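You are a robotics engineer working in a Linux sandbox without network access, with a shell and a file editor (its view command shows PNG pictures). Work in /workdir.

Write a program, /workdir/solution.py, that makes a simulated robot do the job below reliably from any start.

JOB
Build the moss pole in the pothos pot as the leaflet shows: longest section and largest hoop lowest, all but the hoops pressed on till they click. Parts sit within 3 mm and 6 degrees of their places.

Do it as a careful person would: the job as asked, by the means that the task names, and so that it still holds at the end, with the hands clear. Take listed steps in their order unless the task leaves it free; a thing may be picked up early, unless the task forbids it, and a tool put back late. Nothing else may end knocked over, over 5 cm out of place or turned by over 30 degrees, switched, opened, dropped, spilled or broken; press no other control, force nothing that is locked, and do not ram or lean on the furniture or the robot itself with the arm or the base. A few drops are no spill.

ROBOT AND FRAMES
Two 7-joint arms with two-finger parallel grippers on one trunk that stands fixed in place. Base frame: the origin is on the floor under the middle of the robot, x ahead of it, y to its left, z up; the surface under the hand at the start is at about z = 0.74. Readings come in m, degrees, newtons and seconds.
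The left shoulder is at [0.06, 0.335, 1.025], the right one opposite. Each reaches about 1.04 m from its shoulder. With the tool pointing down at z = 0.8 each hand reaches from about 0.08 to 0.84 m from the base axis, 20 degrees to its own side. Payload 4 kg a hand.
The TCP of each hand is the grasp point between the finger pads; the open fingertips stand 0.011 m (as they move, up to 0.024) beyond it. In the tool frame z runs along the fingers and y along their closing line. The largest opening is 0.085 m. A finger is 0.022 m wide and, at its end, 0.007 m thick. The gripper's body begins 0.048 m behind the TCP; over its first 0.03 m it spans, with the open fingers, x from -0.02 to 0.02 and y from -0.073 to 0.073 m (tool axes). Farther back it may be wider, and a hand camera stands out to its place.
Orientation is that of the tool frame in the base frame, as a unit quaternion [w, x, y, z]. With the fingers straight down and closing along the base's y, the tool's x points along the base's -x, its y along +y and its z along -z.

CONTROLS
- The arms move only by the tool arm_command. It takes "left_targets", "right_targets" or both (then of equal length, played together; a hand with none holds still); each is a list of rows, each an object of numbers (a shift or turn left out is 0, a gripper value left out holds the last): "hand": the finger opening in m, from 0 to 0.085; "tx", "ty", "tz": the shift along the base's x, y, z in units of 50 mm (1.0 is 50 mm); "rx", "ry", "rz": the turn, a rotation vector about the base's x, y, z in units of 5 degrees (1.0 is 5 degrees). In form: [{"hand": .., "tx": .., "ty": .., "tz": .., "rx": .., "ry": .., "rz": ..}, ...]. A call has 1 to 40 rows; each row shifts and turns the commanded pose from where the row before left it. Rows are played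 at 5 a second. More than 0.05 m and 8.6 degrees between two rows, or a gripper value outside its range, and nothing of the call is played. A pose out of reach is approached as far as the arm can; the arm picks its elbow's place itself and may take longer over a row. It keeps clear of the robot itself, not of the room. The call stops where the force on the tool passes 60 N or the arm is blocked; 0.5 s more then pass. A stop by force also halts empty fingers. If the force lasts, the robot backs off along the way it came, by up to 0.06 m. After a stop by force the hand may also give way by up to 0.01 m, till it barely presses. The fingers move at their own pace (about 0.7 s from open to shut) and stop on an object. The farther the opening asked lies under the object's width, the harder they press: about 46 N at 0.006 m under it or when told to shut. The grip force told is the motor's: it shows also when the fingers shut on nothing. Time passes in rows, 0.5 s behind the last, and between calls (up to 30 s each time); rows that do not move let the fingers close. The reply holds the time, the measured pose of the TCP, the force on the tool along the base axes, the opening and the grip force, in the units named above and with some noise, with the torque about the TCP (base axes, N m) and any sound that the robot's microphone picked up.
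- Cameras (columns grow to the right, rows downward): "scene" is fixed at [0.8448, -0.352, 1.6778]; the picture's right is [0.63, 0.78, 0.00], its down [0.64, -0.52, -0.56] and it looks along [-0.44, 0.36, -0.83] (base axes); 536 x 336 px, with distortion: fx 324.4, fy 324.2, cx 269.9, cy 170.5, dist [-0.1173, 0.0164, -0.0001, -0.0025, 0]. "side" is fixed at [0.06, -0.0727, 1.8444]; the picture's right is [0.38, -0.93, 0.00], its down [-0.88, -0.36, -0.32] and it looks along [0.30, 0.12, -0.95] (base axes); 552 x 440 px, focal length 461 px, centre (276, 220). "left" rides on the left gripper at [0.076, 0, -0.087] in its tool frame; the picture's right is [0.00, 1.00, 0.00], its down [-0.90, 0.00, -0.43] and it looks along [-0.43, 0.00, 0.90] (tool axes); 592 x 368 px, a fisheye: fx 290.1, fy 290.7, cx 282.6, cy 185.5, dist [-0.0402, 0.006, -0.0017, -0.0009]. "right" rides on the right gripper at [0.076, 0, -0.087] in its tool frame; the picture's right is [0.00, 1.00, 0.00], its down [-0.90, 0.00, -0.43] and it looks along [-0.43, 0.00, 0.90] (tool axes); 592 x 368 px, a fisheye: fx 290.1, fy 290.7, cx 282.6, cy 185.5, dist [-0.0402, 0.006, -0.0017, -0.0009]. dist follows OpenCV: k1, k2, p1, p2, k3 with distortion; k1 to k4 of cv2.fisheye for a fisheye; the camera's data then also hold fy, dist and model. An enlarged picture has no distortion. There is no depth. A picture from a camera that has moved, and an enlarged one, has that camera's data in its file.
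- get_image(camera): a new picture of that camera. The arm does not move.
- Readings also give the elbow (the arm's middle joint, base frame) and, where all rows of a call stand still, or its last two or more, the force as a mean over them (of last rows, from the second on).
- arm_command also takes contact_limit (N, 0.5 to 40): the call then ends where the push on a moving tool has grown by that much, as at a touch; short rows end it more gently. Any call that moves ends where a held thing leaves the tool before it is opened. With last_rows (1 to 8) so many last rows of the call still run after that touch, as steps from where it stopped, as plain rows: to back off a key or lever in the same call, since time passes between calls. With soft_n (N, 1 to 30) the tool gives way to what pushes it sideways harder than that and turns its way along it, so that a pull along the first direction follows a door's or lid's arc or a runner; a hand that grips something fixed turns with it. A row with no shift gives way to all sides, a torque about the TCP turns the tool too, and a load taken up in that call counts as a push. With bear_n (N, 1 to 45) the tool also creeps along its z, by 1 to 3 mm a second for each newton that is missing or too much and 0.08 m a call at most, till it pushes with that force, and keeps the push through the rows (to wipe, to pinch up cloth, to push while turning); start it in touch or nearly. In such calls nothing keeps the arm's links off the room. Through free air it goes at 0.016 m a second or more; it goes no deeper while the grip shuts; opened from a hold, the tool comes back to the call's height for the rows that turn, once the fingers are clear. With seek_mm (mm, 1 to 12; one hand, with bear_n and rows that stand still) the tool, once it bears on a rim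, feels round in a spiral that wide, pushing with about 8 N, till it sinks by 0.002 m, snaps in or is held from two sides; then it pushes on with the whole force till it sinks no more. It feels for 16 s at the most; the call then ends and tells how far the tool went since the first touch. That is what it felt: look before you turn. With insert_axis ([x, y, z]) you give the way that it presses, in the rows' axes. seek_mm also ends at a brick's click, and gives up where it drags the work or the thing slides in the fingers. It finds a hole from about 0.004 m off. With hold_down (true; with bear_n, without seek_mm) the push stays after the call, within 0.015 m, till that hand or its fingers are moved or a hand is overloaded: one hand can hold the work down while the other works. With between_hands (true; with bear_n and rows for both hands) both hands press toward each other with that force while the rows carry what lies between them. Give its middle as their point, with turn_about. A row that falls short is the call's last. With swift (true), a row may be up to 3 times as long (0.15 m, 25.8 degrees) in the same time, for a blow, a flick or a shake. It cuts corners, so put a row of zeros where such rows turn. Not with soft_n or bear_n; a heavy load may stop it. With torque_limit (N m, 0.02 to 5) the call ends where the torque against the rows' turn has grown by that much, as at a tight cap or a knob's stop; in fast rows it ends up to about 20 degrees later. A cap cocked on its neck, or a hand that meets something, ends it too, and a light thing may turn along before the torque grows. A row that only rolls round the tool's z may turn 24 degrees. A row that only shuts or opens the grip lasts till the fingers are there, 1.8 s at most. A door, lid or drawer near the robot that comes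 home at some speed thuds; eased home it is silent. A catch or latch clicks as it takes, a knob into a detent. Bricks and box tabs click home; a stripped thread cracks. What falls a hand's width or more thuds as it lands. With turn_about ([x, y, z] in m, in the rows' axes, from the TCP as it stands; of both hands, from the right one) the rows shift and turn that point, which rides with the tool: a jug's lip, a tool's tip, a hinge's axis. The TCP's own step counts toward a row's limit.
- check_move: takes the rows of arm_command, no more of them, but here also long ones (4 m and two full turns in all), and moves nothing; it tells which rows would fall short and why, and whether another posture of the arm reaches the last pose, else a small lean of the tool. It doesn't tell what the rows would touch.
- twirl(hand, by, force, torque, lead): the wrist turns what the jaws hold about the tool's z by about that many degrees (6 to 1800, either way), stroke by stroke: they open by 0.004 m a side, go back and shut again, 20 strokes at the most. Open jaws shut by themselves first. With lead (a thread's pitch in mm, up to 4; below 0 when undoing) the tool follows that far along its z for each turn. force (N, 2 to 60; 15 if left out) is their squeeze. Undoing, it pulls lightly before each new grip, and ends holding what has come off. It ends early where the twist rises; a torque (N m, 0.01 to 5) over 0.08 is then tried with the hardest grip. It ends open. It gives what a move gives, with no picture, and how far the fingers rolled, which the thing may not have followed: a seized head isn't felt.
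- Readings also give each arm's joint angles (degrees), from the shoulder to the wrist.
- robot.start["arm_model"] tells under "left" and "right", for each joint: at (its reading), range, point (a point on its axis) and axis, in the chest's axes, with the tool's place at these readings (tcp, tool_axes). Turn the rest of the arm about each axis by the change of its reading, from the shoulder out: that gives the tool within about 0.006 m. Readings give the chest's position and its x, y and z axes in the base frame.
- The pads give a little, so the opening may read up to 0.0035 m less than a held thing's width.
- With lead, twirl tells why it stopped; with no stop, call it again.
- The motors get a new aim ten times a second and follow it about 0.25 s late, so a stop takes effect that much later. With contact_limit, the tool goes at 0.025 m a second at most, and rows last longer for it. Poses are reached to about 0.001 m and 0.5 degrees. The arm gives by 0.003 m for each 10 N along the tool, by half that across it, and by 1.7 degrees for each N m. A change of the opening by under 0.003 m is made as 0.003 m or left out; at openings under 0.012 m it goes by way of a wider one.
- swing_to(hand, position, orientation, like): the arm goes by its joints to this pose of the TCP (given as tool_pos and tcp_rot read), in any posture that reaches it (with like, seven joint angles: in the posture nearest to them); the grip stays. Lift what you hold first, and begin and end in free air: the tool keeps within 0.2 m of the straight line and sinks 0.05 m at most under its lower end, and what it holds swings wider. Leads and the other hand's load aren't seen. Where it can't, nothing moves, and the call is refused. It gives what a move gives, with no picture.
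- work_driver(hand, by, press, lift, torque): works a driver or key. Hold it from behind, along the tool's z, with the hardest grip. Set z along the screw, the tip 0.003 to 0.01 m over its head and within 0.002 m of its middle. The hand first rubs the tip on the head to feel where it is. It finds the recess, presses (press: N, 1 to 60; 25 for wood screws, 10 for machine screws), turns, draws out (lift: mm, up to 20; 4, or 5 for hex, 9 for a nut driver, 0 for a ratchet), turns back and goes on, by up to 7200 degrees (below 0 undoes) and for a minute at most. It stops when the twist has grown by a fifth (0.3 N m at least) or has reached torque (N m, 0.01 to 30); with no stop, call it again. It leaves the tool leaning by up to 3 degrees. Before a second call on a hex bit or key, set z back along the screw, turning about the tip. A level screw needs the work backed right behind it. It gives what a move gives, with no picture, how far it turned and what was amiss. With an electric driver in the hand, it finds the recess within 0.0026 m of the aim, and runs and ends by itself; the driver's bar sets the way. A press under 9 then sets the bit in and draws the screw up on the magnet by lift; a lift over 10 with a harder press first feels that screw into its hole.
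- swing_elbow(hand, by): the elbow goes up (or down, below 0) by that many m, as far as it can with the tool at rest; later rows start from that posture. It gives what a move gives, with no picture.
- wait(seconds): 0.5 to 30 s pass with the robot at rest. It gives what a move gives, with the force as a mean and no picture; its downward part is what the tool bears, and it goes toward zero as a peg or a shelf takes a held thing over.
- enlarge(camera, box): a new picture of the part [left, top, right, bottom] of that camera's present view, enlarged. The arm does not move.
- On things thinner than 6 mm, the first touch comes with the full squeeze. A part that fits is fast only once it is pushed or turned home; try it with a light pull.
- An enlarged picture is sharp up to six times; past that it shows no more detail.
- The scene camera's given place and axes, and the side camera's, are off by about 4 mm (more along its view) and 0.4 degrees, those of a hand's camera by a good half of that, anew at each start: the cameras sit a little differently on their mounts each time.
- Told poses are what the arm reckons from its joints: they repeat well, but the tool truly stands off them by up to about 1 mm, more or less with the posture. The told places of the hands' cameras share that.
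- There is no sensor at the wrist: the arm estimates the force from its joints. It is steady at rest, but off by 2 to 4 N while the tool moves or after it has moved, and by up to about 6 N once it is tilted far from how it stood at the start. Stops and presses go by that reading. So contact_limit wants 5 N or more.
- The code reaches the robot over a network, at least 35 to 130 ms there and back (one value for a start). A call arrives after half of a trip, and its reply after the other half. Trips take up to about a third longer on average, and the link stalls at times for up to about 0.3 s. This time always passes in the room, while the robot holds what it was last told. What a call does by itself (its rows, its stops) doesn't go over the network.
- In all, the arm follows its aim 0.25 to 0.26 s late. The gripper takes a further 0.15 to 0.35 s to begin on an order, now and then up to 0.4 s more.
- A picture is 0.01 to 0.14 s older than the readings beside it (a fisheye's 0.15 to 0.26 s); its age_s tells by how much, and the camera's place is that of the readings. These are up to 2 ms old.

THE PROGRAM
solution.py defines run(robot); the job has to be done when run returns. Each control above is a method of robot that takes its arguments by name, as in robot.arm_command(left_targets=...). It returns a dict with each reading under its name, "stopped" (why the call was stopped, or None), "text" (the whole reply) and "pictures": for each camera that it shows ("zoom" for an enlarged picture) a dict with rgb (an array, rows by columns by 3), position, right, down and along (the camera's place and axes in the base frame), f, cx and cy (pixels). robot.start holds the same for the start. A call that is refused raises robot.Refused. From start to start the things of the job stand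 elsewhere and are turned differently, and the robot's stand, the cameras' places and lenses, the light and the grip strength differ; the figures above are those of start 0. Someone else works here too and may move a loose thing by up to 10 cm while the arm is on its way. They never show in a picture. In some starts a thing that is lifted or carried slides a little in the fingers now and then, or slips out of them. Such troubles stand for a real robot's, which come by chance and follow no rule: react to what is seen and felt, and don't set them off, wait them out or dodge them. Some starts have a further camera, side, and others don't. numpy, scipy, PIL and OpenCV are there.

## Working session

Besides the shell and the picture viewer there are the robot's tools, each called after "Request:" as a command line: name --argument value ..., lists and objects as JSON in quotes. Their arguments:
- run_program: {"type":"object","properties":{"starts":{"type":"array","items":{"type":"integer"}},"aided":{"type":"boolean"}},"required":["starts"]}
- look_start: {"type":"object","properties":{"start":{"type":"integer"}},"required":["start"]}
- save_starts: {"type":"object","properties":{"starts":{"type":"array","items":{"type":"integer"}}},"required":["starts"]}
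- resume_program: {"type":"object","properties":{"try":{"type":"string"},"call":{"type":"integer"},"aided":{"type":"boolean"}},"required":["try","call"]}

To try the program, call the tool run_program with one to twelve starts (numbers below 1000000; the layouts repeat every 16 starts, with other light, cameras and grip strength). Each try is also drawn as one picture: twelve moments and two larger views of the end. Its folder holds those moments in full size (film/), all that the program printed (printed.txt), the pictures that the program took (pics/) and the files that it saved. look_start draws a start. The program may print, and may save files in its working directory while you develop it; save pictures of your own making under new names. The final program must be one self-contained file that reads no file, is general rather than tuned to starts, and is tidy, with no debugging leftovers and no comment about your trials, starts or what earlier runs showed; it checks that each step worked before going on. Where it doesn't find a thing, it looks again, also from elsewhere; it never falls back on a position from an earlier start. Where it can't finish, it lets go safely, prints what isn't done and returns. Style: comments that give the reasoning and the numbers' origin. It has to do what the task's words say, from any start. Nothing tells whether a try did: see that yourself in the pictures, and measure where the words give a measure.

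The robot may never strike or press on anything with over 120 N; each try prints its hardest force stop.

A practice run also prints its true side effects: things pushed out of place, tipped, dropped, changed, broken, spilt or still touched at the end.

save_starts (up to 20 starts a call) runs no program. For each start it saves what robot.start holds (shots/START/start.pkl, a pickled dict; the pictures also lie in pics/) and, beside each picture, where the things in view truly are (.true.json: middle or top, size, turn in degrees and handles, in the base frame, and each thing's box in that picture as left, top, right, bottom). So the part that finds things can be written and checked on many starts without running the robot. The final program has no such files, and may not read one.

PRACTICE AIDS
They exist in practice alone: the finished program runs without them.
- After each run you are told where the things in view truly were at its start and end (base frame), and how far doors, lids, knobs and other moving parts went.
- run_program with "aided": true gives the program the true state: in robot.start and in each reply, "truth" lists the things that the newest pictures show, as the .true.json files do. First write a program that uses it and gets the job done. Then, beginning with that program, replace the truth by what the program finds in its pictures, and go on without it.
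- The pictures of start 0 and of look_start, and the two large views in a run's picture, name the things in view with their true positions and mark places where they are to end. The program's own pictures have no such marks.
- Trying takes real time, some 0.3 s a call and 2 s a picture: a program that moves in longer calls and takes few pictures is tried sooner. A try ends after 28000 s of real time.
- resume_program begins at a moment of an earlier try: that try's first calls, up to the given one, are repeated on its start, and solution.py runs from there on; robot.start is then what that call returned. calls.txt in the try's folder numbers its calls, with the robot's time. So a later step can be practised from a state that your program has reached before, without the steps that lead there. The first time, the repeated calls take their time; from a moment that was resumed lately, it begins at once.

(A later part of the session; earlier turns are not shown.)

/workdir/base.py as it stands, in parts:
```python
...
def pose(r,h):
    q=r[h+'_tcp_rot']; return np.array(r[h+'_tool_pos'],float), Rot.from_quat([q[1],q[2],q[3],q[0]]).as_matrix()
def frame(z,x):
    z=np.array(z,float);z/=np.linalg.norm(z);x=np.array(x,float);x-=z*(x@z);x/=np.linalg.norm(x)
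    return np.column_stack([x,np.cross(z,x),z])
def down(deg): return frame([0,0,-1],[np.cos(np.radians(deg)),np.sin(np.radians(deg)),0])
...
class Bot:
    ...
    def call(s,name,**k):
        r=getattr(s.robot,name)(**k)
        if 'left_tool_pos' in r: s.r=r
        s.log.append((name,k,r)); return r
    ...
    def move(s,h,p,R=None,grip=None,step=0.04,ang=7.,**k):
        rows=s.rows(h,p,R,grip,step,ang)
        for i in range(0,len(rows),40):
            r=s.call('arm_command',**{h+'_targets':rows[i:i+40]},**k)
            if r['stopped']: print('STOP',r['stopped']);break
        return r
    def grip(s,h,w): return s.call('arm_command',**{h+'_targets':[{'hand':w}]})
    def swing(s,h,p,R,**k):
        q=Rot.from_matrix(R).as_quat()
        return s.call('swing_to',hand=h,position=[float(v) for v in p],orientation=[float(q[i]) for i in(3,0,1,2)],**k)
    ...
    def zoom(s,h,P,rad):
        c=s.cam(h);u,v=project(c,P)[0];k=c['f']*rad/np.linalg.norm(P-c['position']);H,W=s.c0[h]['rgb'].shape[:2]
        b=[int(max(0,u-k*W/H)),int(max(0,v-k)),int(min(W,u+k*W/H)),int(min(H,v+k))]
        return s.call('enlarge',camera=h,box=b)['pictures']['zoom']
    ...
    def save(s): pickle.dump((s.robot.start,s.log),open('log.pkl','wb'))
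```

View /workdir/v/m1.png

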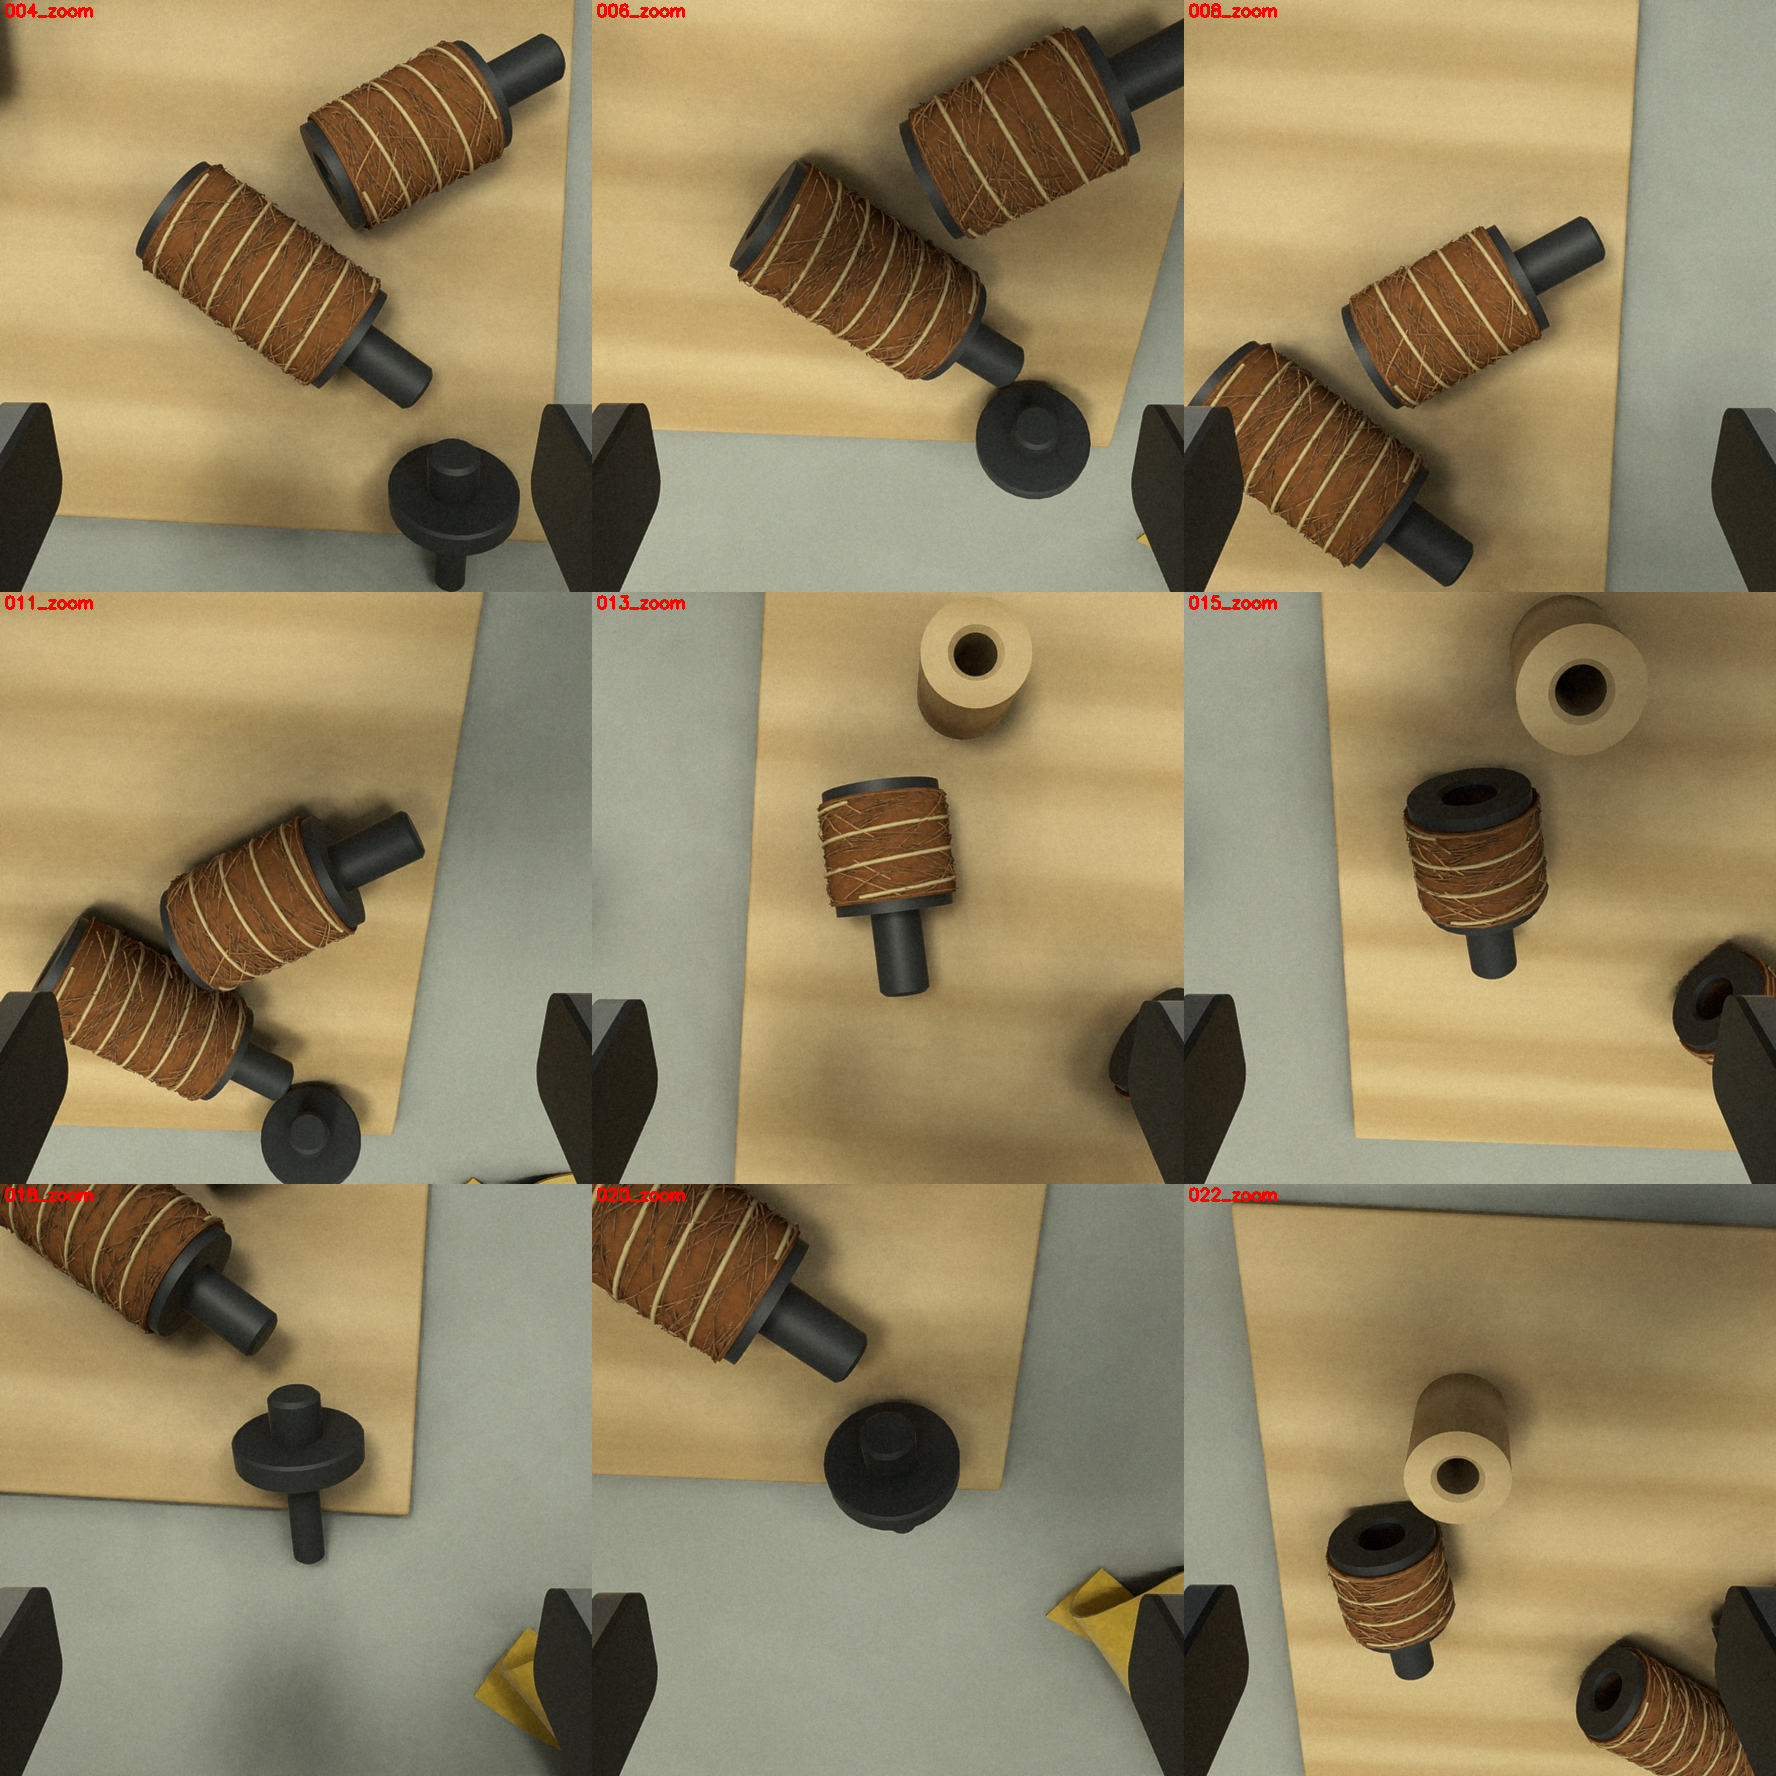

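View /workdir/v/m2.png

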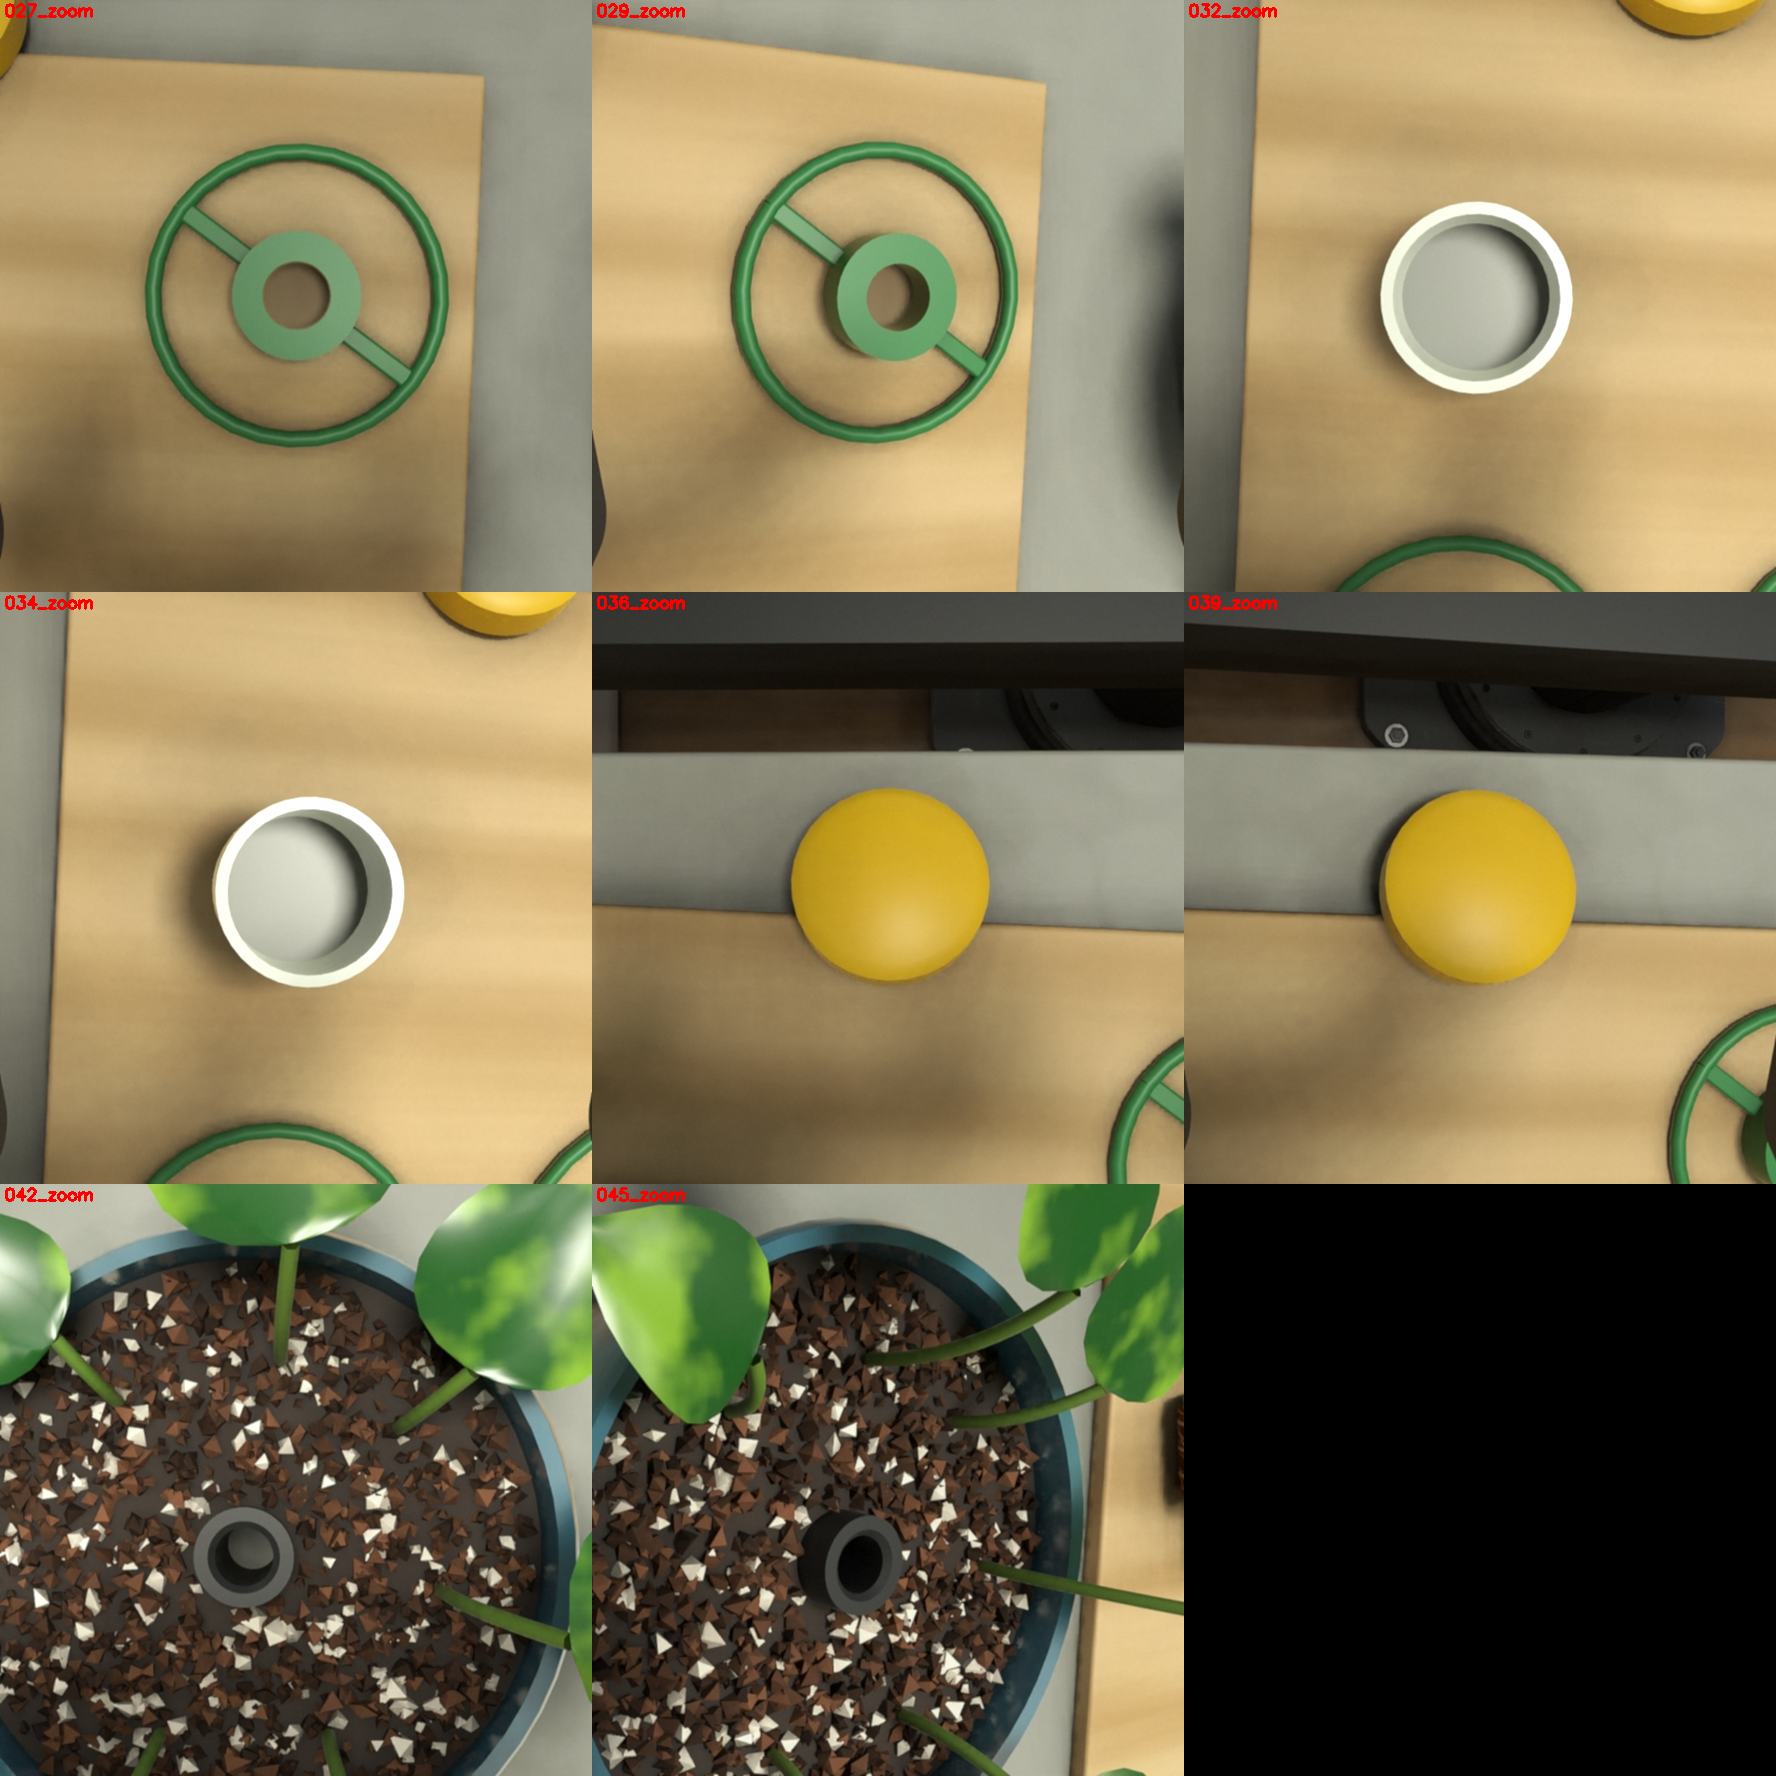

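```bash
cd /workdir; cat > kin.py <<'E'
class Kin:
    def __init__(s,start,h):
        m=start['arm_model'][h]; s.q0=np.radians(m['at']); s.lim=np.radians(m['range'])
        C=np.array(start['chest axes']).T; o=np.array(start['chest position'])
        s.pt=np.array(m['point'])@C.T+o; s.ax=np.array(m['axis'])@C.T; s.ax/=np.linalg.norm(s.ax,axis=1)[:,None]
        s.p0,s.R0=pose(start,h)
    def fk(s,q):
        R=np.eye(3);t=np.zeros(3);P=[];A=[]
        Rs=Rot.from_rotvec(s.ax*(q-s.q0)[:,None]).as_matrix()
        for i in range(7):
            P.append(R@s.pt[i]+t);A.append(R@s.ax[i])
            t=t+R@(s.pt[i]-Rs[i]@s.pt[i]);R=R@Rs[i]
        return R@s.p0+t,R@s.R0,np.array(P),np.array(A)
    def ik(s,p,R,q,q3=0.):
        q=np.array(q,float);q[2]=q3;idx=[0,1,3,4,5,6]
        for it in range(60):
            pp,RR,P,A=s.fk(q);e=np.r_[p-pp,0.3*Rot.from_matrix(R@RR.T).as_rotvec()]
            if np.linalg.norm(e)<1e-5:break
            J=np.vstack([np.cross(A,pp-P).T,0.3*A.T])[:,idx]
            d=np.linalg.solve(J.T@J+1e-4*np.eye(6),J.T@e);q[idx]+=d*min(1,0.5/np.abs(d).max())
        q=(q+np.pi)%(2*np.pi)-np.pi
        return q,np.linalg.norm(e)
E
python3 - <<'E'
exec(open('base.py').read());exec(open('kin.py').read())
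np.set_printoptions(precision=4,suppress=True,linewidth=150)
for s in range(16):
    st=pickle.load(open(f'shots/{s}/start.pkl','rb'))
    for h in('left','right')[s%2:s%2+1]:
        p,R=pose(st,h);c=st['pictures'][h]
        print(s,h,R.T@(c['position']-p),R.T@c['along'],R.T@c['right'],c['f'],c['cx'],c['cy'],c.get('model'),c['rgb'].shape,st['right_elbow'])
st,log=pickle.load(open('runs/004_start0/log.pkl','rb'))
K={h:Kin(st,h) for h in('left','right')}
for n,k,r in log[1:12:2]:
    if n=='arm_command':
        p,R,P,A=K['left'].fk(np.radians(r['left_joint angles']));print(p-r['left_tool_pos'],P[3]-r['left_elbow'])
p,R,P,A=K['left'].fk(np.zeros(7));print(p,R,P,A,sep='\n')
p,R,P,A=K['right'].fk(np.zeros(7));print(p,R,P,A,sep='\n')
E
```

```text
0 left [ 0.076  -0.0009 -0.0866] [-0.4295 -0.001   0.903 ] [-0.0012  1.      0.0006] 290.1 282.6 185.5 fisheye (368, 592, 3) [0.1798, -0.3699, 1.4259]
1 right [ 0.0749  0.0005 -0.0874] [-0.431   0.0013  0.9023] [ 0.0013  1.     -0.0008] 290.1 282.6 185.5 fisheye (368, 592, 3) [0.1919, -0.3222, 1.4242]
2 left [ 0.0754  0.0015 -0.0867] [-0.4311 -0.0009  0.9024] [-0.0016  1.      0.0003] 290.1 282.6 185.5 fisheye (368, 592, 3) [0.1771, -0.359, 1.4282]
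3 right [ 0.075   0.0005 -0.0873] [-0.4293 -0.0012  0.9031] [-0.001   1.      0.0008] 290.1 282.6 185.5 fisheye (368, 592, 3) [0.2381, -0.4261, 1.394]
4 left [ 0.0754 -0.0011 -0.0866] [-0.4306  0.0014  0.9025] [ 0.0022  1.     -0.0004] 290.1 282.6 185.5 fisheye (368, 592, 3) [0.1421, -0.4179, 1.4281]
5 right [ 0.0754  0.0006 -0.0873] [-0.4296 -0.0017  0.903 ] [0.     1.     0.0019] 290.1 282.6 185.5 fisheye (368, 592, 3) [0.1711, -0.3381, 1.4311]
6 left [ 0.0767 -0.0003 -0.0866] [-0.4299  0.0002  0.9029] [-0.0002  1.     -0.0002] 290.1 282.6 185.5 fisheye (368, 592, 3) [0.2159, -0.2699, 1.4111]
7 right [ 0.0761 -0.0006 -0.0872] [-0.4293  0.0002  0.9031] [-0.0001  1.     -0.0003] 290.1 282.6 185.5 fisheye (368, 592, 3) [0.246, -0.377, 1.3991]
8 left [ 0.0762  0.0011 -0.0868] [-0.4309  0.      0.9024] [0.0012 1.     0.0005] 290.1 282.6 185.5 fisheye (368, 592, 3) [0.216, -0.4841, 1.384]
9 right [ 0.0761 -0.0004 -0.0873] [-0.4294 -0.0017  0.9032] [-0.0007  1.      0.0016] 290.1 282.6 185.5 fisheye (368, 592, 3) [0.2812, -0.3058, 1.3818]
10 left [ 0.0763  0.0003 -0.0868] [-0.4297 -0.0004  0.903 ] [0.0008 1.     0.0008] 290.1 282.6 185.5 fisheye (368, 592, 3) [0.262, -0.433, 1.3792]
11 right [ 0.0764  0.0003 -0.0875] [-0.4298 -0.0002  0.903 ] [0.0003 1.     0.0004] 290.1 282.6 185.5 fisheye (368, 592, 3) [0.217, -0.4849, 1.383]
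12 left [ 0.0758  0.0012 -0.0869] [-0.4289  0.0005  0.9033] [-0.0001  1.     -0.0006] 290.1 282.6 185.5 fisheye (368, 592, 3) [0.186, -0.3201, 1.4259]
13 right [ 0.075  -0.0008 -0.0876] [-0.4303 -0.0024  0.9027] [-0.0028  1.      0.0013] 290.1 282.6 185.5 fisheye (368, 592, 3) [0.2031, -0.337, 1.4211]
14 left [ 0.0754  0.001  -0.0866] [-0.4304 -0.0011  0.9026] [-0.001   1.      0.0006] 290.1 282.6 185.5 fisheye (368, 592, 3) [0.268, -0.3369, 1.391]
15 right [ 0.0753 -0.0008 -0.0876] [-0.4297 -0.0001  0.903 ] [-0.001   1.     -0.0004] 290.1 282.6 185.5 fisheye (368, 592, 3) [0.22, -0.2551, 1.4071]
[-0.0001  0.0006 -0.0001] [-0.0001  0.0003 -0.0001]
[-0.0004  0.0003 -0.0001] [0.0003 0.0005 0.0003]
[-0.0003  0.     -0.0001] [-0.      0.0003 -0.0005]
[-0.0001  0.0008 -0.0003] [-0.0008  0.0006 -0.0006]
[ 0.0001 -0.0001 -0.0002] [ 0.0001  0.0001 -0.0002]
[-0.0003  0.0003 -0.0001] [-0.0006  0.0004  0.0002]
[0.0599 0.3288 2.0692]
[[-1.      0.0008 -0.0001]
 [-0.0008 -1.     -0.0008]
 [-0.0001 -0.0008  1.    ]]
[[0.0599 0.3301 0.8963]
 [0.0598 0.3355 1.0247]
 [0.0598 0.3419 1.235 ]
 [0.0599 0.3355 1.4455]
 [0.0599 0.3292 1.6539]
 [0.0599 0.329  1.7599]
 [0.06   0.3288 1.9273]]
[[ 0.      0.     -1.    ]
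 [-0.0004  1.      0.    ]
 [ 0.0001 -0.      1.    ]
 [-0.0004  1.     -0.0001]
 [-0.      0.      1.    ]
 [-0.0005  1.     -0.0001]
 [-0.      0.      1.    ]]
[ 0.0602 -0.3283  2.0692]
[[-1.      0.0013 -0.0005]
 [-0.0013 -1.      0.0002]
 [-0.0005  0.0002  1.    ]]
[[ 0.0601 -0.3299  0.8963]
 [ 0.0601 -0.3353  1.0247]
 [ 0.0601 -0.3417  1.2351]
 [ 0.0602 -0.3353  1.4454]
 [ 0.0602 -0.3289  1.6539]
 [ 0.0601 -0.3287  1.7598]
 [ 0.0602 -0.3285  1.9273]]
[[ 0.      0.      1.    ]
 [-0.0004  1.      0.    ]
 [ 0.0001 -0.     -1.    ]
 [-0.0005  1.      0.    ]
 [ 0.     -0.     -1.    ]
 [-0.0006  1.      0.    ]
 [-0.      0.0001 -1.    ]]
```

```bash
cd /workdir; cat > exp2.py <<'E'
np.set_printoptions(precision=4,suppress=True,linewidth=150)
def run(robot):
    b=Bot(robot); K={h:Kin(robot.start,h) for h in('left','right')}
    def rep(tag,h='right'):
        r=b.r;print(tag,r['t'],r[h+'_tool_pos'],r[h+'_joint angles'],r[h+'_elbow'],r['stopped'])
    def go(h,p,R,seed=None):
        q=np.radians(b.r[h+'_joint angles']) if seed is None else np.radians(seed)
        q,e=K[h].ik(np.array(p),R,q); print('ik',np.degrees(q),e)
        r=b.swing(h,p,R,like=[float(v) for v in np.degrees(q)]); print([l for l in r['text'].split('\n') if not l.startswith(('left_','right_','chest'))])
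    try:
        rep('start')
        go('right',[0.45,-0.25,1.0],down(0),[0,30,0,90,0,60,0]);rep('swing')
        for k in range(2):
            b.move('right',[0.45,-0.25,0.85],step=0.02);rep('down')
            b.move('right',[0.45,-0.25,1.0],step=0.02);rep('up')
        b.call('wait',seconds=3);rep('wait')
        b.call('arm_command',right_targets=[{'hand':0.05}]*15);rep('still rows')
        b.move('right',[0.45,-0.25,1.0],down(90));rep('turn')
        b.move('right',[0.35,0.0,1.0],down(90));rep('across')
        b.move('right',[0.45,-0.25,1.0],down(90));rep('back')
        go('right',[0.45,-0.25,1.0],down(90));rep('reset')
        go('right',[0.3,-0.25,0.9],down(0));rep('near')
        b.move('right',[0.3,-0.25,0.82],step=0.02);rep('down')
        b.move('right',[0.3,-0.25,1.1],step=0.02);rep('up')
        r=b.call('check_move',right_targets=[{'tx':10}]);print(r['text'],r.keys())
        r=b.call('check_move',right_targets=[{'tx':1}]);print(r['text'],r.keys())
        for i in range(3):
            r=b.call('wait',seconds=0.5); p,R=pose(r,'right');c=b.call('get_image',camera='right')['pictures']['right'];print(p,R.T@(c['position']-p),R.T@c['along'])
    finally: b.save()
E
cat base.py kin.py exp2.py > solution.py
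python3 - <<'E'
exec(open('base.py').read())
np.set_printoptions(precision=4,suppress=True,linewidth=150)
st,log=pickle.load(open('runs/004_start0/log.pkl','rb'))
for n,k,r in log:
    if n=='arm_command': last=r
    else:
        h=k['camera'];p,R=pose(last,h);c=list(r['pictures'].values())[0];print(h,R.T@(c['position']-p),last[h+'_tcp_rot'])
E
```

```text
left [ 0.0759 -0.0007 -0.0864] [-0.221, 0.001, 0.975, -0.001]
left [ 0.0761 -0.0007 -0.0868] [0.047, -0.002, 0.999, 0.003]
left [ 0.0758 -0.0009 -0.0867] [-0.217, -0.001, 0.976, -0.004]
left [ 0.0757 -0.0009 -0.0867] [0.045, 0.001, 0.999, 0.004]
left [ 0.0756 -0.0008 -0.0869] [-0.219, 0.0, 0.976, -0.003]
left [ 0.0761 -0.0009 -0.0869] [0.047, 0.001, 0.999, 0.002]
left [ 0.0759 -0.0012 -0.0865] [-0.221, -0.002, 0.975, -0.003]
left [ 0.0762 -0.0006 -0.0869] [0.051, -0.001, 0.999, 0.004]
left [ 0.0759 -0.0006 -0.0872] [0.048, 0.001, 0.999, 0.0]
left [ 0.0757 -0.0004 -0.0873] [0.048, 0.001, 0.999, 0.0]
right [ 0.0761  0.0007 -0.0875] [-0.222, 0.002, 0.975, 0.001]
right [ 0.0758  0.001  -0.0872] [-0.181, -0.036, 0.967, 0.178]
right [ 0.0764  0.0011 -0.087 ] [-0.221, 0.001, 0.975, 0.003]
right [ 0.076   0.0009 -0.0873] [-0.209, -0.013, 0.976, 0.06]
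right [ 0.0758  0.0008 -0.0876] [-0.219, 0.001, 0.976, -0.001]
right [ 0.0761  0.001  -0.0872] [-0.195, -0.027, 0.973, 0.117]
right [ 0.0764  0.0005 -0.0875] [-0.22, 0.0, 0.976, -0.002]
right [ 0.0758  0.0008 -0.0868] [-0.137, -0.055, 0.926, 0.348]
right [ 0.0758  0.0008 -0.0868] [-0.137, -0.055, 0.926, 0.348]
```

Request:
run_program --starts '[0]' --aided true

```text
start 0: the program ran to its end; ended at 49 s after 22 calls; force stops 0; side effects: none; picture: runs/005_start0/film.png
truly, at the start (base frame, m): potted pothos middle [0.342, 0.034, 0.815], turned 5.0 degrees; large hoop middle [0.479, -0.208, 0.756], turned -93.0 degrees; medium hoop middle [0.472, -0.346, 0.756], turned -93.0 degrees; small hoop middle [0.319, -0.163, 0.756], turned -127.0 degrees; black stake middle [0.533, 0.449, 0.763], turned -15.0 degrees; long coir section middle [0.451, 0.391, 0.772], turned 144.0 degrees; medium coir section middle [0.385, 0.443, 0.772], turned 29.0 degrees; short coir section middle [0.367, 0.256, 0.772], turned -83.0 degrees; white drip cup middle [0.345, -0.34, 0.775], turned -119.0 degrees; yellow lid middle [0.236, -0.271, 0.754], turned 155.0 degrees; right pole parts board middle [0.406, -0.265, 0.744], turned -93.0 degrees; left pole parts board middle [0.378, 0.348, 0.768], turned -93.0 degrees; pole leaflet middle [0.721, -0.022, 0.873], turned -97.0 degrees
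truly, at the end (base frame, m): potted pothos middle [0.342, 0.034, 0.815], turned 5.0 degrees; large hoop middle [0.479, -0.208, 0.756], turned -93.0 degrees; medium hoop middle [0.472, -0.346, 0.756], turned -93.0 degrees; small hoop middle [0.319, -0.163, 0.756], turned -127.0 degrees; black stake middle [0.533, 0.449, 0.763], turned -15.0 degrees; long coir section middle [0.451, 0.391, 0.772], turned 144.0 degrees; medium coir section middle [0.385, 0.443, 0.772], turned 29.0 degrees; short coir section middle [0.367, 0.256, 0.772], turned -83.0 degrees; white drip cup middle [0.345, -0.34, 0.775], turned -119.0 degrees; yellow lid middle [0.236, -0.271, 0.754], turned 155.0 degrees; left pole parts board middle [0.378, 0.348, 0.768], turned -93.0 degrees; right pole parts board middle [0.406, -0.265, 0.744], turned -93.0 degrees; pole leaflet middle [0.721, -0.022, 0.873], turned -97.0 degrees
 1.4259] None
ik [ 11.3325  14.9084   0.      97.9047   0.0147  67.2162 -11.3219] 2.6503745421252925e-06
['t: 8.5']
swing 8.5 [0.4498, -0.2498, 1.0] [11.1, 15.0, -0.5, 97.9, 0.2, 67.2, -11.5] [0.1681, -0.314, 1.431] None
down 10.7 [0.4503, -0.2501, 0.8492] [11.1, 27.6, -0.5, 111.9, 0.5, 40.6, -11.7] [0.2521, -0.2981, 1.398] None
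up 13.6 [0.4502, -0.2498, 0.9998] [11.0, 15.0, -0.7, 97.8, 0.3, 67.3, -11.5] [0.168, -0.315, 1.431] None
down 16.5 [0.4502, -0.2504, 0.8515] [11.0, 27.3, -0.6, 111.9, 0.6, 40.9, -11.7] [0.2501, -0.2989, 1.3989] None
up 18.8 [0.4497, -0.2493, 1.0007] [10.9, 14.9, -0.8, 97.8, 0.3, 67.3, -11.6] [0.167, -0.315, 1.431] None
wait 22.4 [0.4497, -0.2493, 1.0003] [10.9, 15.0, -0.8, 97.8, 0.3, 67.3, -11.6] [0.1678, -0.3148, 1.4311] None
still rows 26.5 [0.4497, -0.2493, 1.0003] [10.9, 15.0, -0.8, 97.8, 0.3, 67.3, -11.6] [0.1678, -0.3148, 1.4311] None
turn 29.7 [0.4499, -0.2506, 1.0003] [-1.2, 16.0, -16.2, 97.3, 4.7, 67.6, 73.6] [0.1738, -0.3381, 1.43] None
across 31.8 [0.3498, 0.0006, 0.9999] [31.6, 22.4, -24.2, 89.5, 9.4, 70.4, 32.4] [0.1969, -0.252, 1.415] None
back 33.9 [0.4494, -0.2509, 0.9999] [-2.0, 15.7, -17.0, 97.7, 4.8, 67.0, 73.7] [0.1719, -0.34, 1.4301] None
ik [11.3653 14.9153  0.     97.895   0.0365 67.1764 78.6369] 7.933906892762571e-07
['t: 35.3']
reset 35.3 [0.4501, -0.2501, 1.0005] [10.6, 14.9, -1.0, 97.8, 0.3, 67.2, 78.3] [0.167, -0.3151, 1.4308] None
ik [ 18.0413   5.8335   0.     132.2325   0.0096  41.9645 -18.0309] 4.298654377117046e-06
['t: 40.9']
near 40.9 [0.2995, -0.2498, 0.8999] [21.8, 5.8, 4.0, 132.3, -0.7, 42.0, -17.2] [0.1021, -0.3189, 1.443] None
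down 42.2 [0.3003, -0.2503, 0.8203] [17.8, 19.2, -0.2, 139.2, -0.1, 21.8, -17.8] [0.1928, -0.293, 1.422] None
up 45.6 [0.3004, -0.2504, 1.1007] [17.1, -8.1, -0.7, 103.8, -0.2, 84.3, -17.7] [0.0051, -0.353, 1.441] None
right hand would fall short: row 1 (row 1: joint 6 at its end (1 is at the shoulder); short by 0.12 m and 0.0 degrees; no clear posture reaches the last pose from here; it does with the tool turned by [0.0, -30.0, 0.0] degrees about the base axes) dict_keys(['stopped', 'text', 'right hand would fall short', 'truth', 'pictures'])
every row is in reach dict_keys(['stopped', 'text', 'every row is in reach', 'truth', 'pictures'])
[ 0.3005 -0.2504  1.0998] [ 0.0751 -0.0006 -0.0874] [-0.4311 -0.0015  0.9024]
[ 0.3005 -0.2504  1.0999] [ 0.0751 -0.0006 -0.0874] [-0.4308 -0.0016  0.9025]
[ 0.3005 -0.2504  1.0999] [ 0.0751 -0.0006 -0.0873] [-0.4309 -0.0016  0.9024]
```

```bash
cd /workdir; cat $(ls -d runs/* | tail -1)/printed.txt
```

```text
start 0.0 [0.4256, -0.1743, 1.0965] [-14.9, 18.2, -52.7, 82.8, 14.4, 86.0, 142.6] [0.1798, -0.3699, 1.4259] None
ik [ 11.3325  14.9084   0.      97.9047   0.0147  67.2162 -11.3219] 2.6503745421252925e-06
['t: 8.5']
swing 8.5 [0.4498, -0.2498, 1.0] [11.1, 15.0, -0.5, 97.9, 0.2, 67.2, -11.5] [0.1681, -0.314, 1.431] None
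down 10.7 [0.4503, -0.2501, 0.8492] [11.1, 27.6, -0.5, 111.9, 0.5, 40.6, -11.7] [0.2521, -0.2981, 1.398] None
up 13.6 [0.4502, -0.2498, 0.9998] [11.0, 15.0, -0.7, 97.8, 0.3, 67.3, -11.5] [0.168, -0.315, 1.431] None
down 16.5 [0.4502, -0.2504, 0.8515] [11.0, 27.3, -0.6, 111.9, 0.6, 40.9, -11.7] [0.2501, -0.2989, 1.3989] None
up 18.8 [0.4497, -0.2493, 1.0007] [10.9, 14.9, -0.8, 97.8, 0.3, 67.3, -11.6] [0.167, -0.315, 1.431] None
wait 22.4 [0.4497, -0.2493, 1.0003] [10.9, 15.0, -0.8, 97.8, 0.3, 67.3, -11.6] [0.1678, -0.3148, 1.4311] None
still rows 26.5 [0.4497, -0.2493, 1.0003] [10.9, 15.0, -0.8, 97.8, 0.3, 67.3, -11.6] [0.1678, -0.3148, 1.4311] None
turn 29.7 [0.4499, -0.2506, 1.0003] [-1.2, 16.0, -16.2, 97.3, 4.7, 67.6, 73.6] [0.1738, -0.3381, 1.43] None
across 31.8 [0.3498, 0.0006, 0.9999] [31.6, 22.4, -24.2, 89.5, 9.4, 70.4, 32.4] [0.1969, -0.252, 1.415] None
back 33.9 [0.4494, -0.2509, 0.9999] [-2.0, 15.7, -17.0, 97.7, 4.8, 67.0, 73.7] [0.1719, -0.34, 1.4301] None
ik [11.3653 14.9153  0.     97.895   0.0365 67.1764 78.6369] 7.933906892762571e-07
['t: 35.3']
reset 35.3 [0.4501, -0.2501, 1.0005] [10.6, 14.9, -1.0, 97.8, 0.3, 67.2, 78.3] [0.167, -0.3151, 1.4308] None
ik [ 18.0413   5.8335   0.     132.2325   0.0096  41.9645 -18.0309] 4.298654377117046e-06
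['t: 40.9']
near 40.9 [0.2995, -0.2498, 0.8999] [21.8, 5.8, 4.0, 132.3, -0.7, 42.0, -17.2] [0.1021, -0.3189, 1.443] None
down 42.2 [0.3003, -0.2503, 0.8203] [17.8, 19.2, -0.2, 139.2, -0.1, 21.8, -17.8] [0.1928, -0.293, 1.422] None
up 45.6 [0.3004, -0.2504, 1.1007] [17.1, -8.1, -0.7, 103.8, -0.2, 84.3, -17.7] [0.0051, -0.353, 1.441] None
right hand would fall short: row 1 (row 1: joint 6 at its end (1 is at the shoulder); short by 0.12 m and 0.0 degrees; no clear posture reaches the last pose from here; it does with the tool turned by [0.0, -30.0, 0.0] degrees about the base axes) dict_keys(['stopped', 'text', 'right hand would fall short', 'truth', 'pictures'])
every row is in reach dict_keys(['stopped', 'text', 'every row is in reach', 'truth', 'pictures'])
[ 0.3005 -0.2504  1.0998] [ 0.0751 -0.0006 -0.0874] [-0.4311 -0.0015  0.9024]
[ 0.3005 -0.2504  1.0999] [ 0.0751 -0.0006 -0.0874] [-0.4308 -0.0016  0.9025]
[ 0.3005 -0.2504  1.0999] [ 0.0751 -0.0006 -0.0873] [-0.4309 -0.0016  0.9024]
```

```bash
cd /workdir; python3 - <<'E'
exec(open('base.py').read())
np.set_printoptions(precision=4,suppress=True,linewidth=150)
st,log=pickle.load(open('runs/004_start0/log.pkl','rb'))
Z=[r['pictures']['zoom'] for n,k,r in log if n=='enlarge']
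def ray(c,u,v):
    d=c['right']*(u-c['cx'])/c['f']+c['down']*(v-c['cy'])/c['f']+c['along'];return d/np.linalg.norm(d)
def tri(obs):
    A=0;b=0
    for c,u,v in obs:
        d=ray(c,u,v);M=np.eye(3)-np.outer(d,d);A=A+M;b=b+M@c['position']
    return np.linalg.solve(A,b)
a,c=Z[-2],Z[-1];print(a['f'],a['position'],c['position'])
print('socket',tri([(a,243,373),(c,271,379)]))
print('soil',tri([(a,280,176),(c,276,174)]),tri([(a,397,244),(c,360,238)]))
print('rim',tri([(a,243,45),(c,277,38)]))
print('stake top',tri([(Z[6],294,210),(Z[7],297,252)]), 'tip',tri([(Z[6],309,372),(Z[7],311,340)]))
print(log[0][2]['truth'] if not isinstance(log[0][2]['truth'],list) else log[0][2]['truth'][:2])
E
```

```text
1105.2 [0.3344 0.0265 1.0699] [ 0.2976 -0.1367  1.0047]
socket [0.3518 0.0139 0.8252]
soil [0.3075 0.022  0.8171] [0.3232 0.0487 0.817 ]
rim [0.2792 0.0141 0.8265]
stake top [0.5048 0.4473 0.7809] tip [0.5615 0.4529 0.7463]
[{'name': 'potted pothos', 'centre': [0.342, 0.034, 0.815], 'size': [0.211, 0.192, 0.15], 'yaw': 5.0, 'tilt': 0, 'foot_top_z': [0.74, 0.89]}, {'name': 'large hoop', 'centre': [0.479, -0.208, 0.756], 'size': [0.123, 0.123, 0.015], 'yaw': -93.0, 'tilt': 0, 'foot_top_z': [0.748, 0.763]}]
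```

```bash
cd /workdir; cat > hlp.py <<'E'
np.set_printoptions(precision=4,suppress=True,linewidth=170)
UP=np.array([0,0,1.])
def unit(v): v=np.array(v,float);return v/np.linalg.norm(v)
def ext(w): return 0.011+0.057*(np.sqrt(1-((w-0.011)/0.114)**2)-0.76)
class B2(Bot):
    def __init__(s,robot):
        super().__init__(robot); s.K={h:Kin(robot.start if 'arm_model' in robot.start else pickle.load(open('/workdir/shots/0/start.pkl','rb')),h) for h in('left','right')}
        if 'arm_model' not in robot.start: s.c0=pickle.load(open('/workdir/shots/0/start.pkl','rb'))['pictures']
    def rep(s,tag,h,names=()):
        r=s.r;print(tag,r['t'],r[h+'_tool_pos'],'F',r[h+'_force'],'w',r[h+'_width'],r[h+'_gripper_force'],r['stopped'] or '',[l for l in r['text'].split('\n') if not l.startswith(('left_','right_','chest','t:','left joints','right joints','truth'))])
        if names:
            r=s.call('get_image',camera='side');print('    ',[(t['name'],t['centre'],t['tilt']) for t in r['truth'] if any(n in t['name'] for n in names)])
    def go(s,h,p,R):
        best=None;p=np.array(p);sg=1 if h=='left' else -1
        w=p-0.309*R[:,2];az=np.degrees(np.arctan2(w[1]-0.33*sg,w[0]-0.06))
        for q5 in(0,90,-90):
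          for q7 in(0,120,-120):
            q,e=s.K[h].ik(p,R,np.radians([-sg*az,25,0,95,q5,60,q7]))
            if e<1e-4 and (q>s.K[h].lim[:,0]).all() and (q<s.K[h].lim[:,1]).all():
                c=np.abs(q-np.radians(s.r[h+'_joint angles'])).sum()
                if best is None or c<best[0]:best=c,q
        r=s.swing(h,p,R,**({'like':[float(v) for v in np.degrees(best[1])]} if best else {}));print('go',best is not None,r[h+'_joint angles'],r['stopped'])
def tilted(theta,head,camup=True):
    # tool leaning by theta, wrist toward heading head
    t=np.radians(theta);d=np.array([np.cos(np.radians(head)),np.sin(np.radians(head)),0])
    z=-UP*np.cos(t)-d*np.sin(t);x=UP*np.sin(t)-d*np.cos(t)
    return frame(z,x if camup else -x)
E
cat > exp3.py <<'E'
def run(robot):
    b=B2(robot);h='left'
    try:
        S=np.array([0.3518,0.0139,0.825])
        b.go('right',[0.35,-0.25,1.1],down(-90))
        a=unit([-0.851,-0.084,0.519]);top=np.array([0.5048,0.4473,0.7809]);fl=top-a*0.020
        R=tilted(30,185.6);p=fl+R[:,2]*(0.007-ext(0.046))
        b.go(h,p-R[:,2]*0.15,R);b.move(h,p-R[:,2]*0.05,R,0.062);b.zoom(h,fl,0.05)
        b.move(h,p,R,step=0.01,contact_limit=8);b.rep('at',h)
        b.grip(h,0.03);b.rep('grip',h)
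        b.move(h,p+UP*0.2);b.rep('lift',h,['stake']);b.zoom(h,fl+UP*0.2,0.04)
        al=R.T@a;off=R.T@(fl-p)
        th=np.degrees(np.arccos(-al[2]));print('theta',th,al)
        R2=tilted(th,110,al[0]>0);print(R2@al)
        p2=S+UP*0.005-R2@off
        b.go(h,p2+UP*0.13,R2);b.move(h,p2+UP*0.055,R2);b.move(h,p2+UP*0.055,R2);b.rep('hover',h,['stake'])
        b.zoom(h,S+UP*0.04,0.05)
        b.call('enlarge',camera='right',box=[200,40,400,240])
        for k in range(30):
            z=0.055-0.005*(k+1) if k<8 else 0.015-0.0015*(k-7)
            b.move(h,p2+UP*z,R2);b.rep('z %.4f'%z,h)
            if b.r[h+'_force'][2]>40 or b.r['stopped']:break
        b.rep('end',h,['stake','pothos'])
        b.move(h,pose(b.r,h)[0]+UP*0.003,R2);b.grip(h,0.06);b.move(h,p2+UP*0.15,R2);b.rep('end',h,['stake','pothos']);b.zoom(h,S,0.05)
    finally: b.save()
E
cat base.py kin.py hlp.py exp3.py > solution.py
cat > last.sh <<'E'
ls -d /workdir/runs/* | tail -${1:-1}
E
```

```text
(no output)
```

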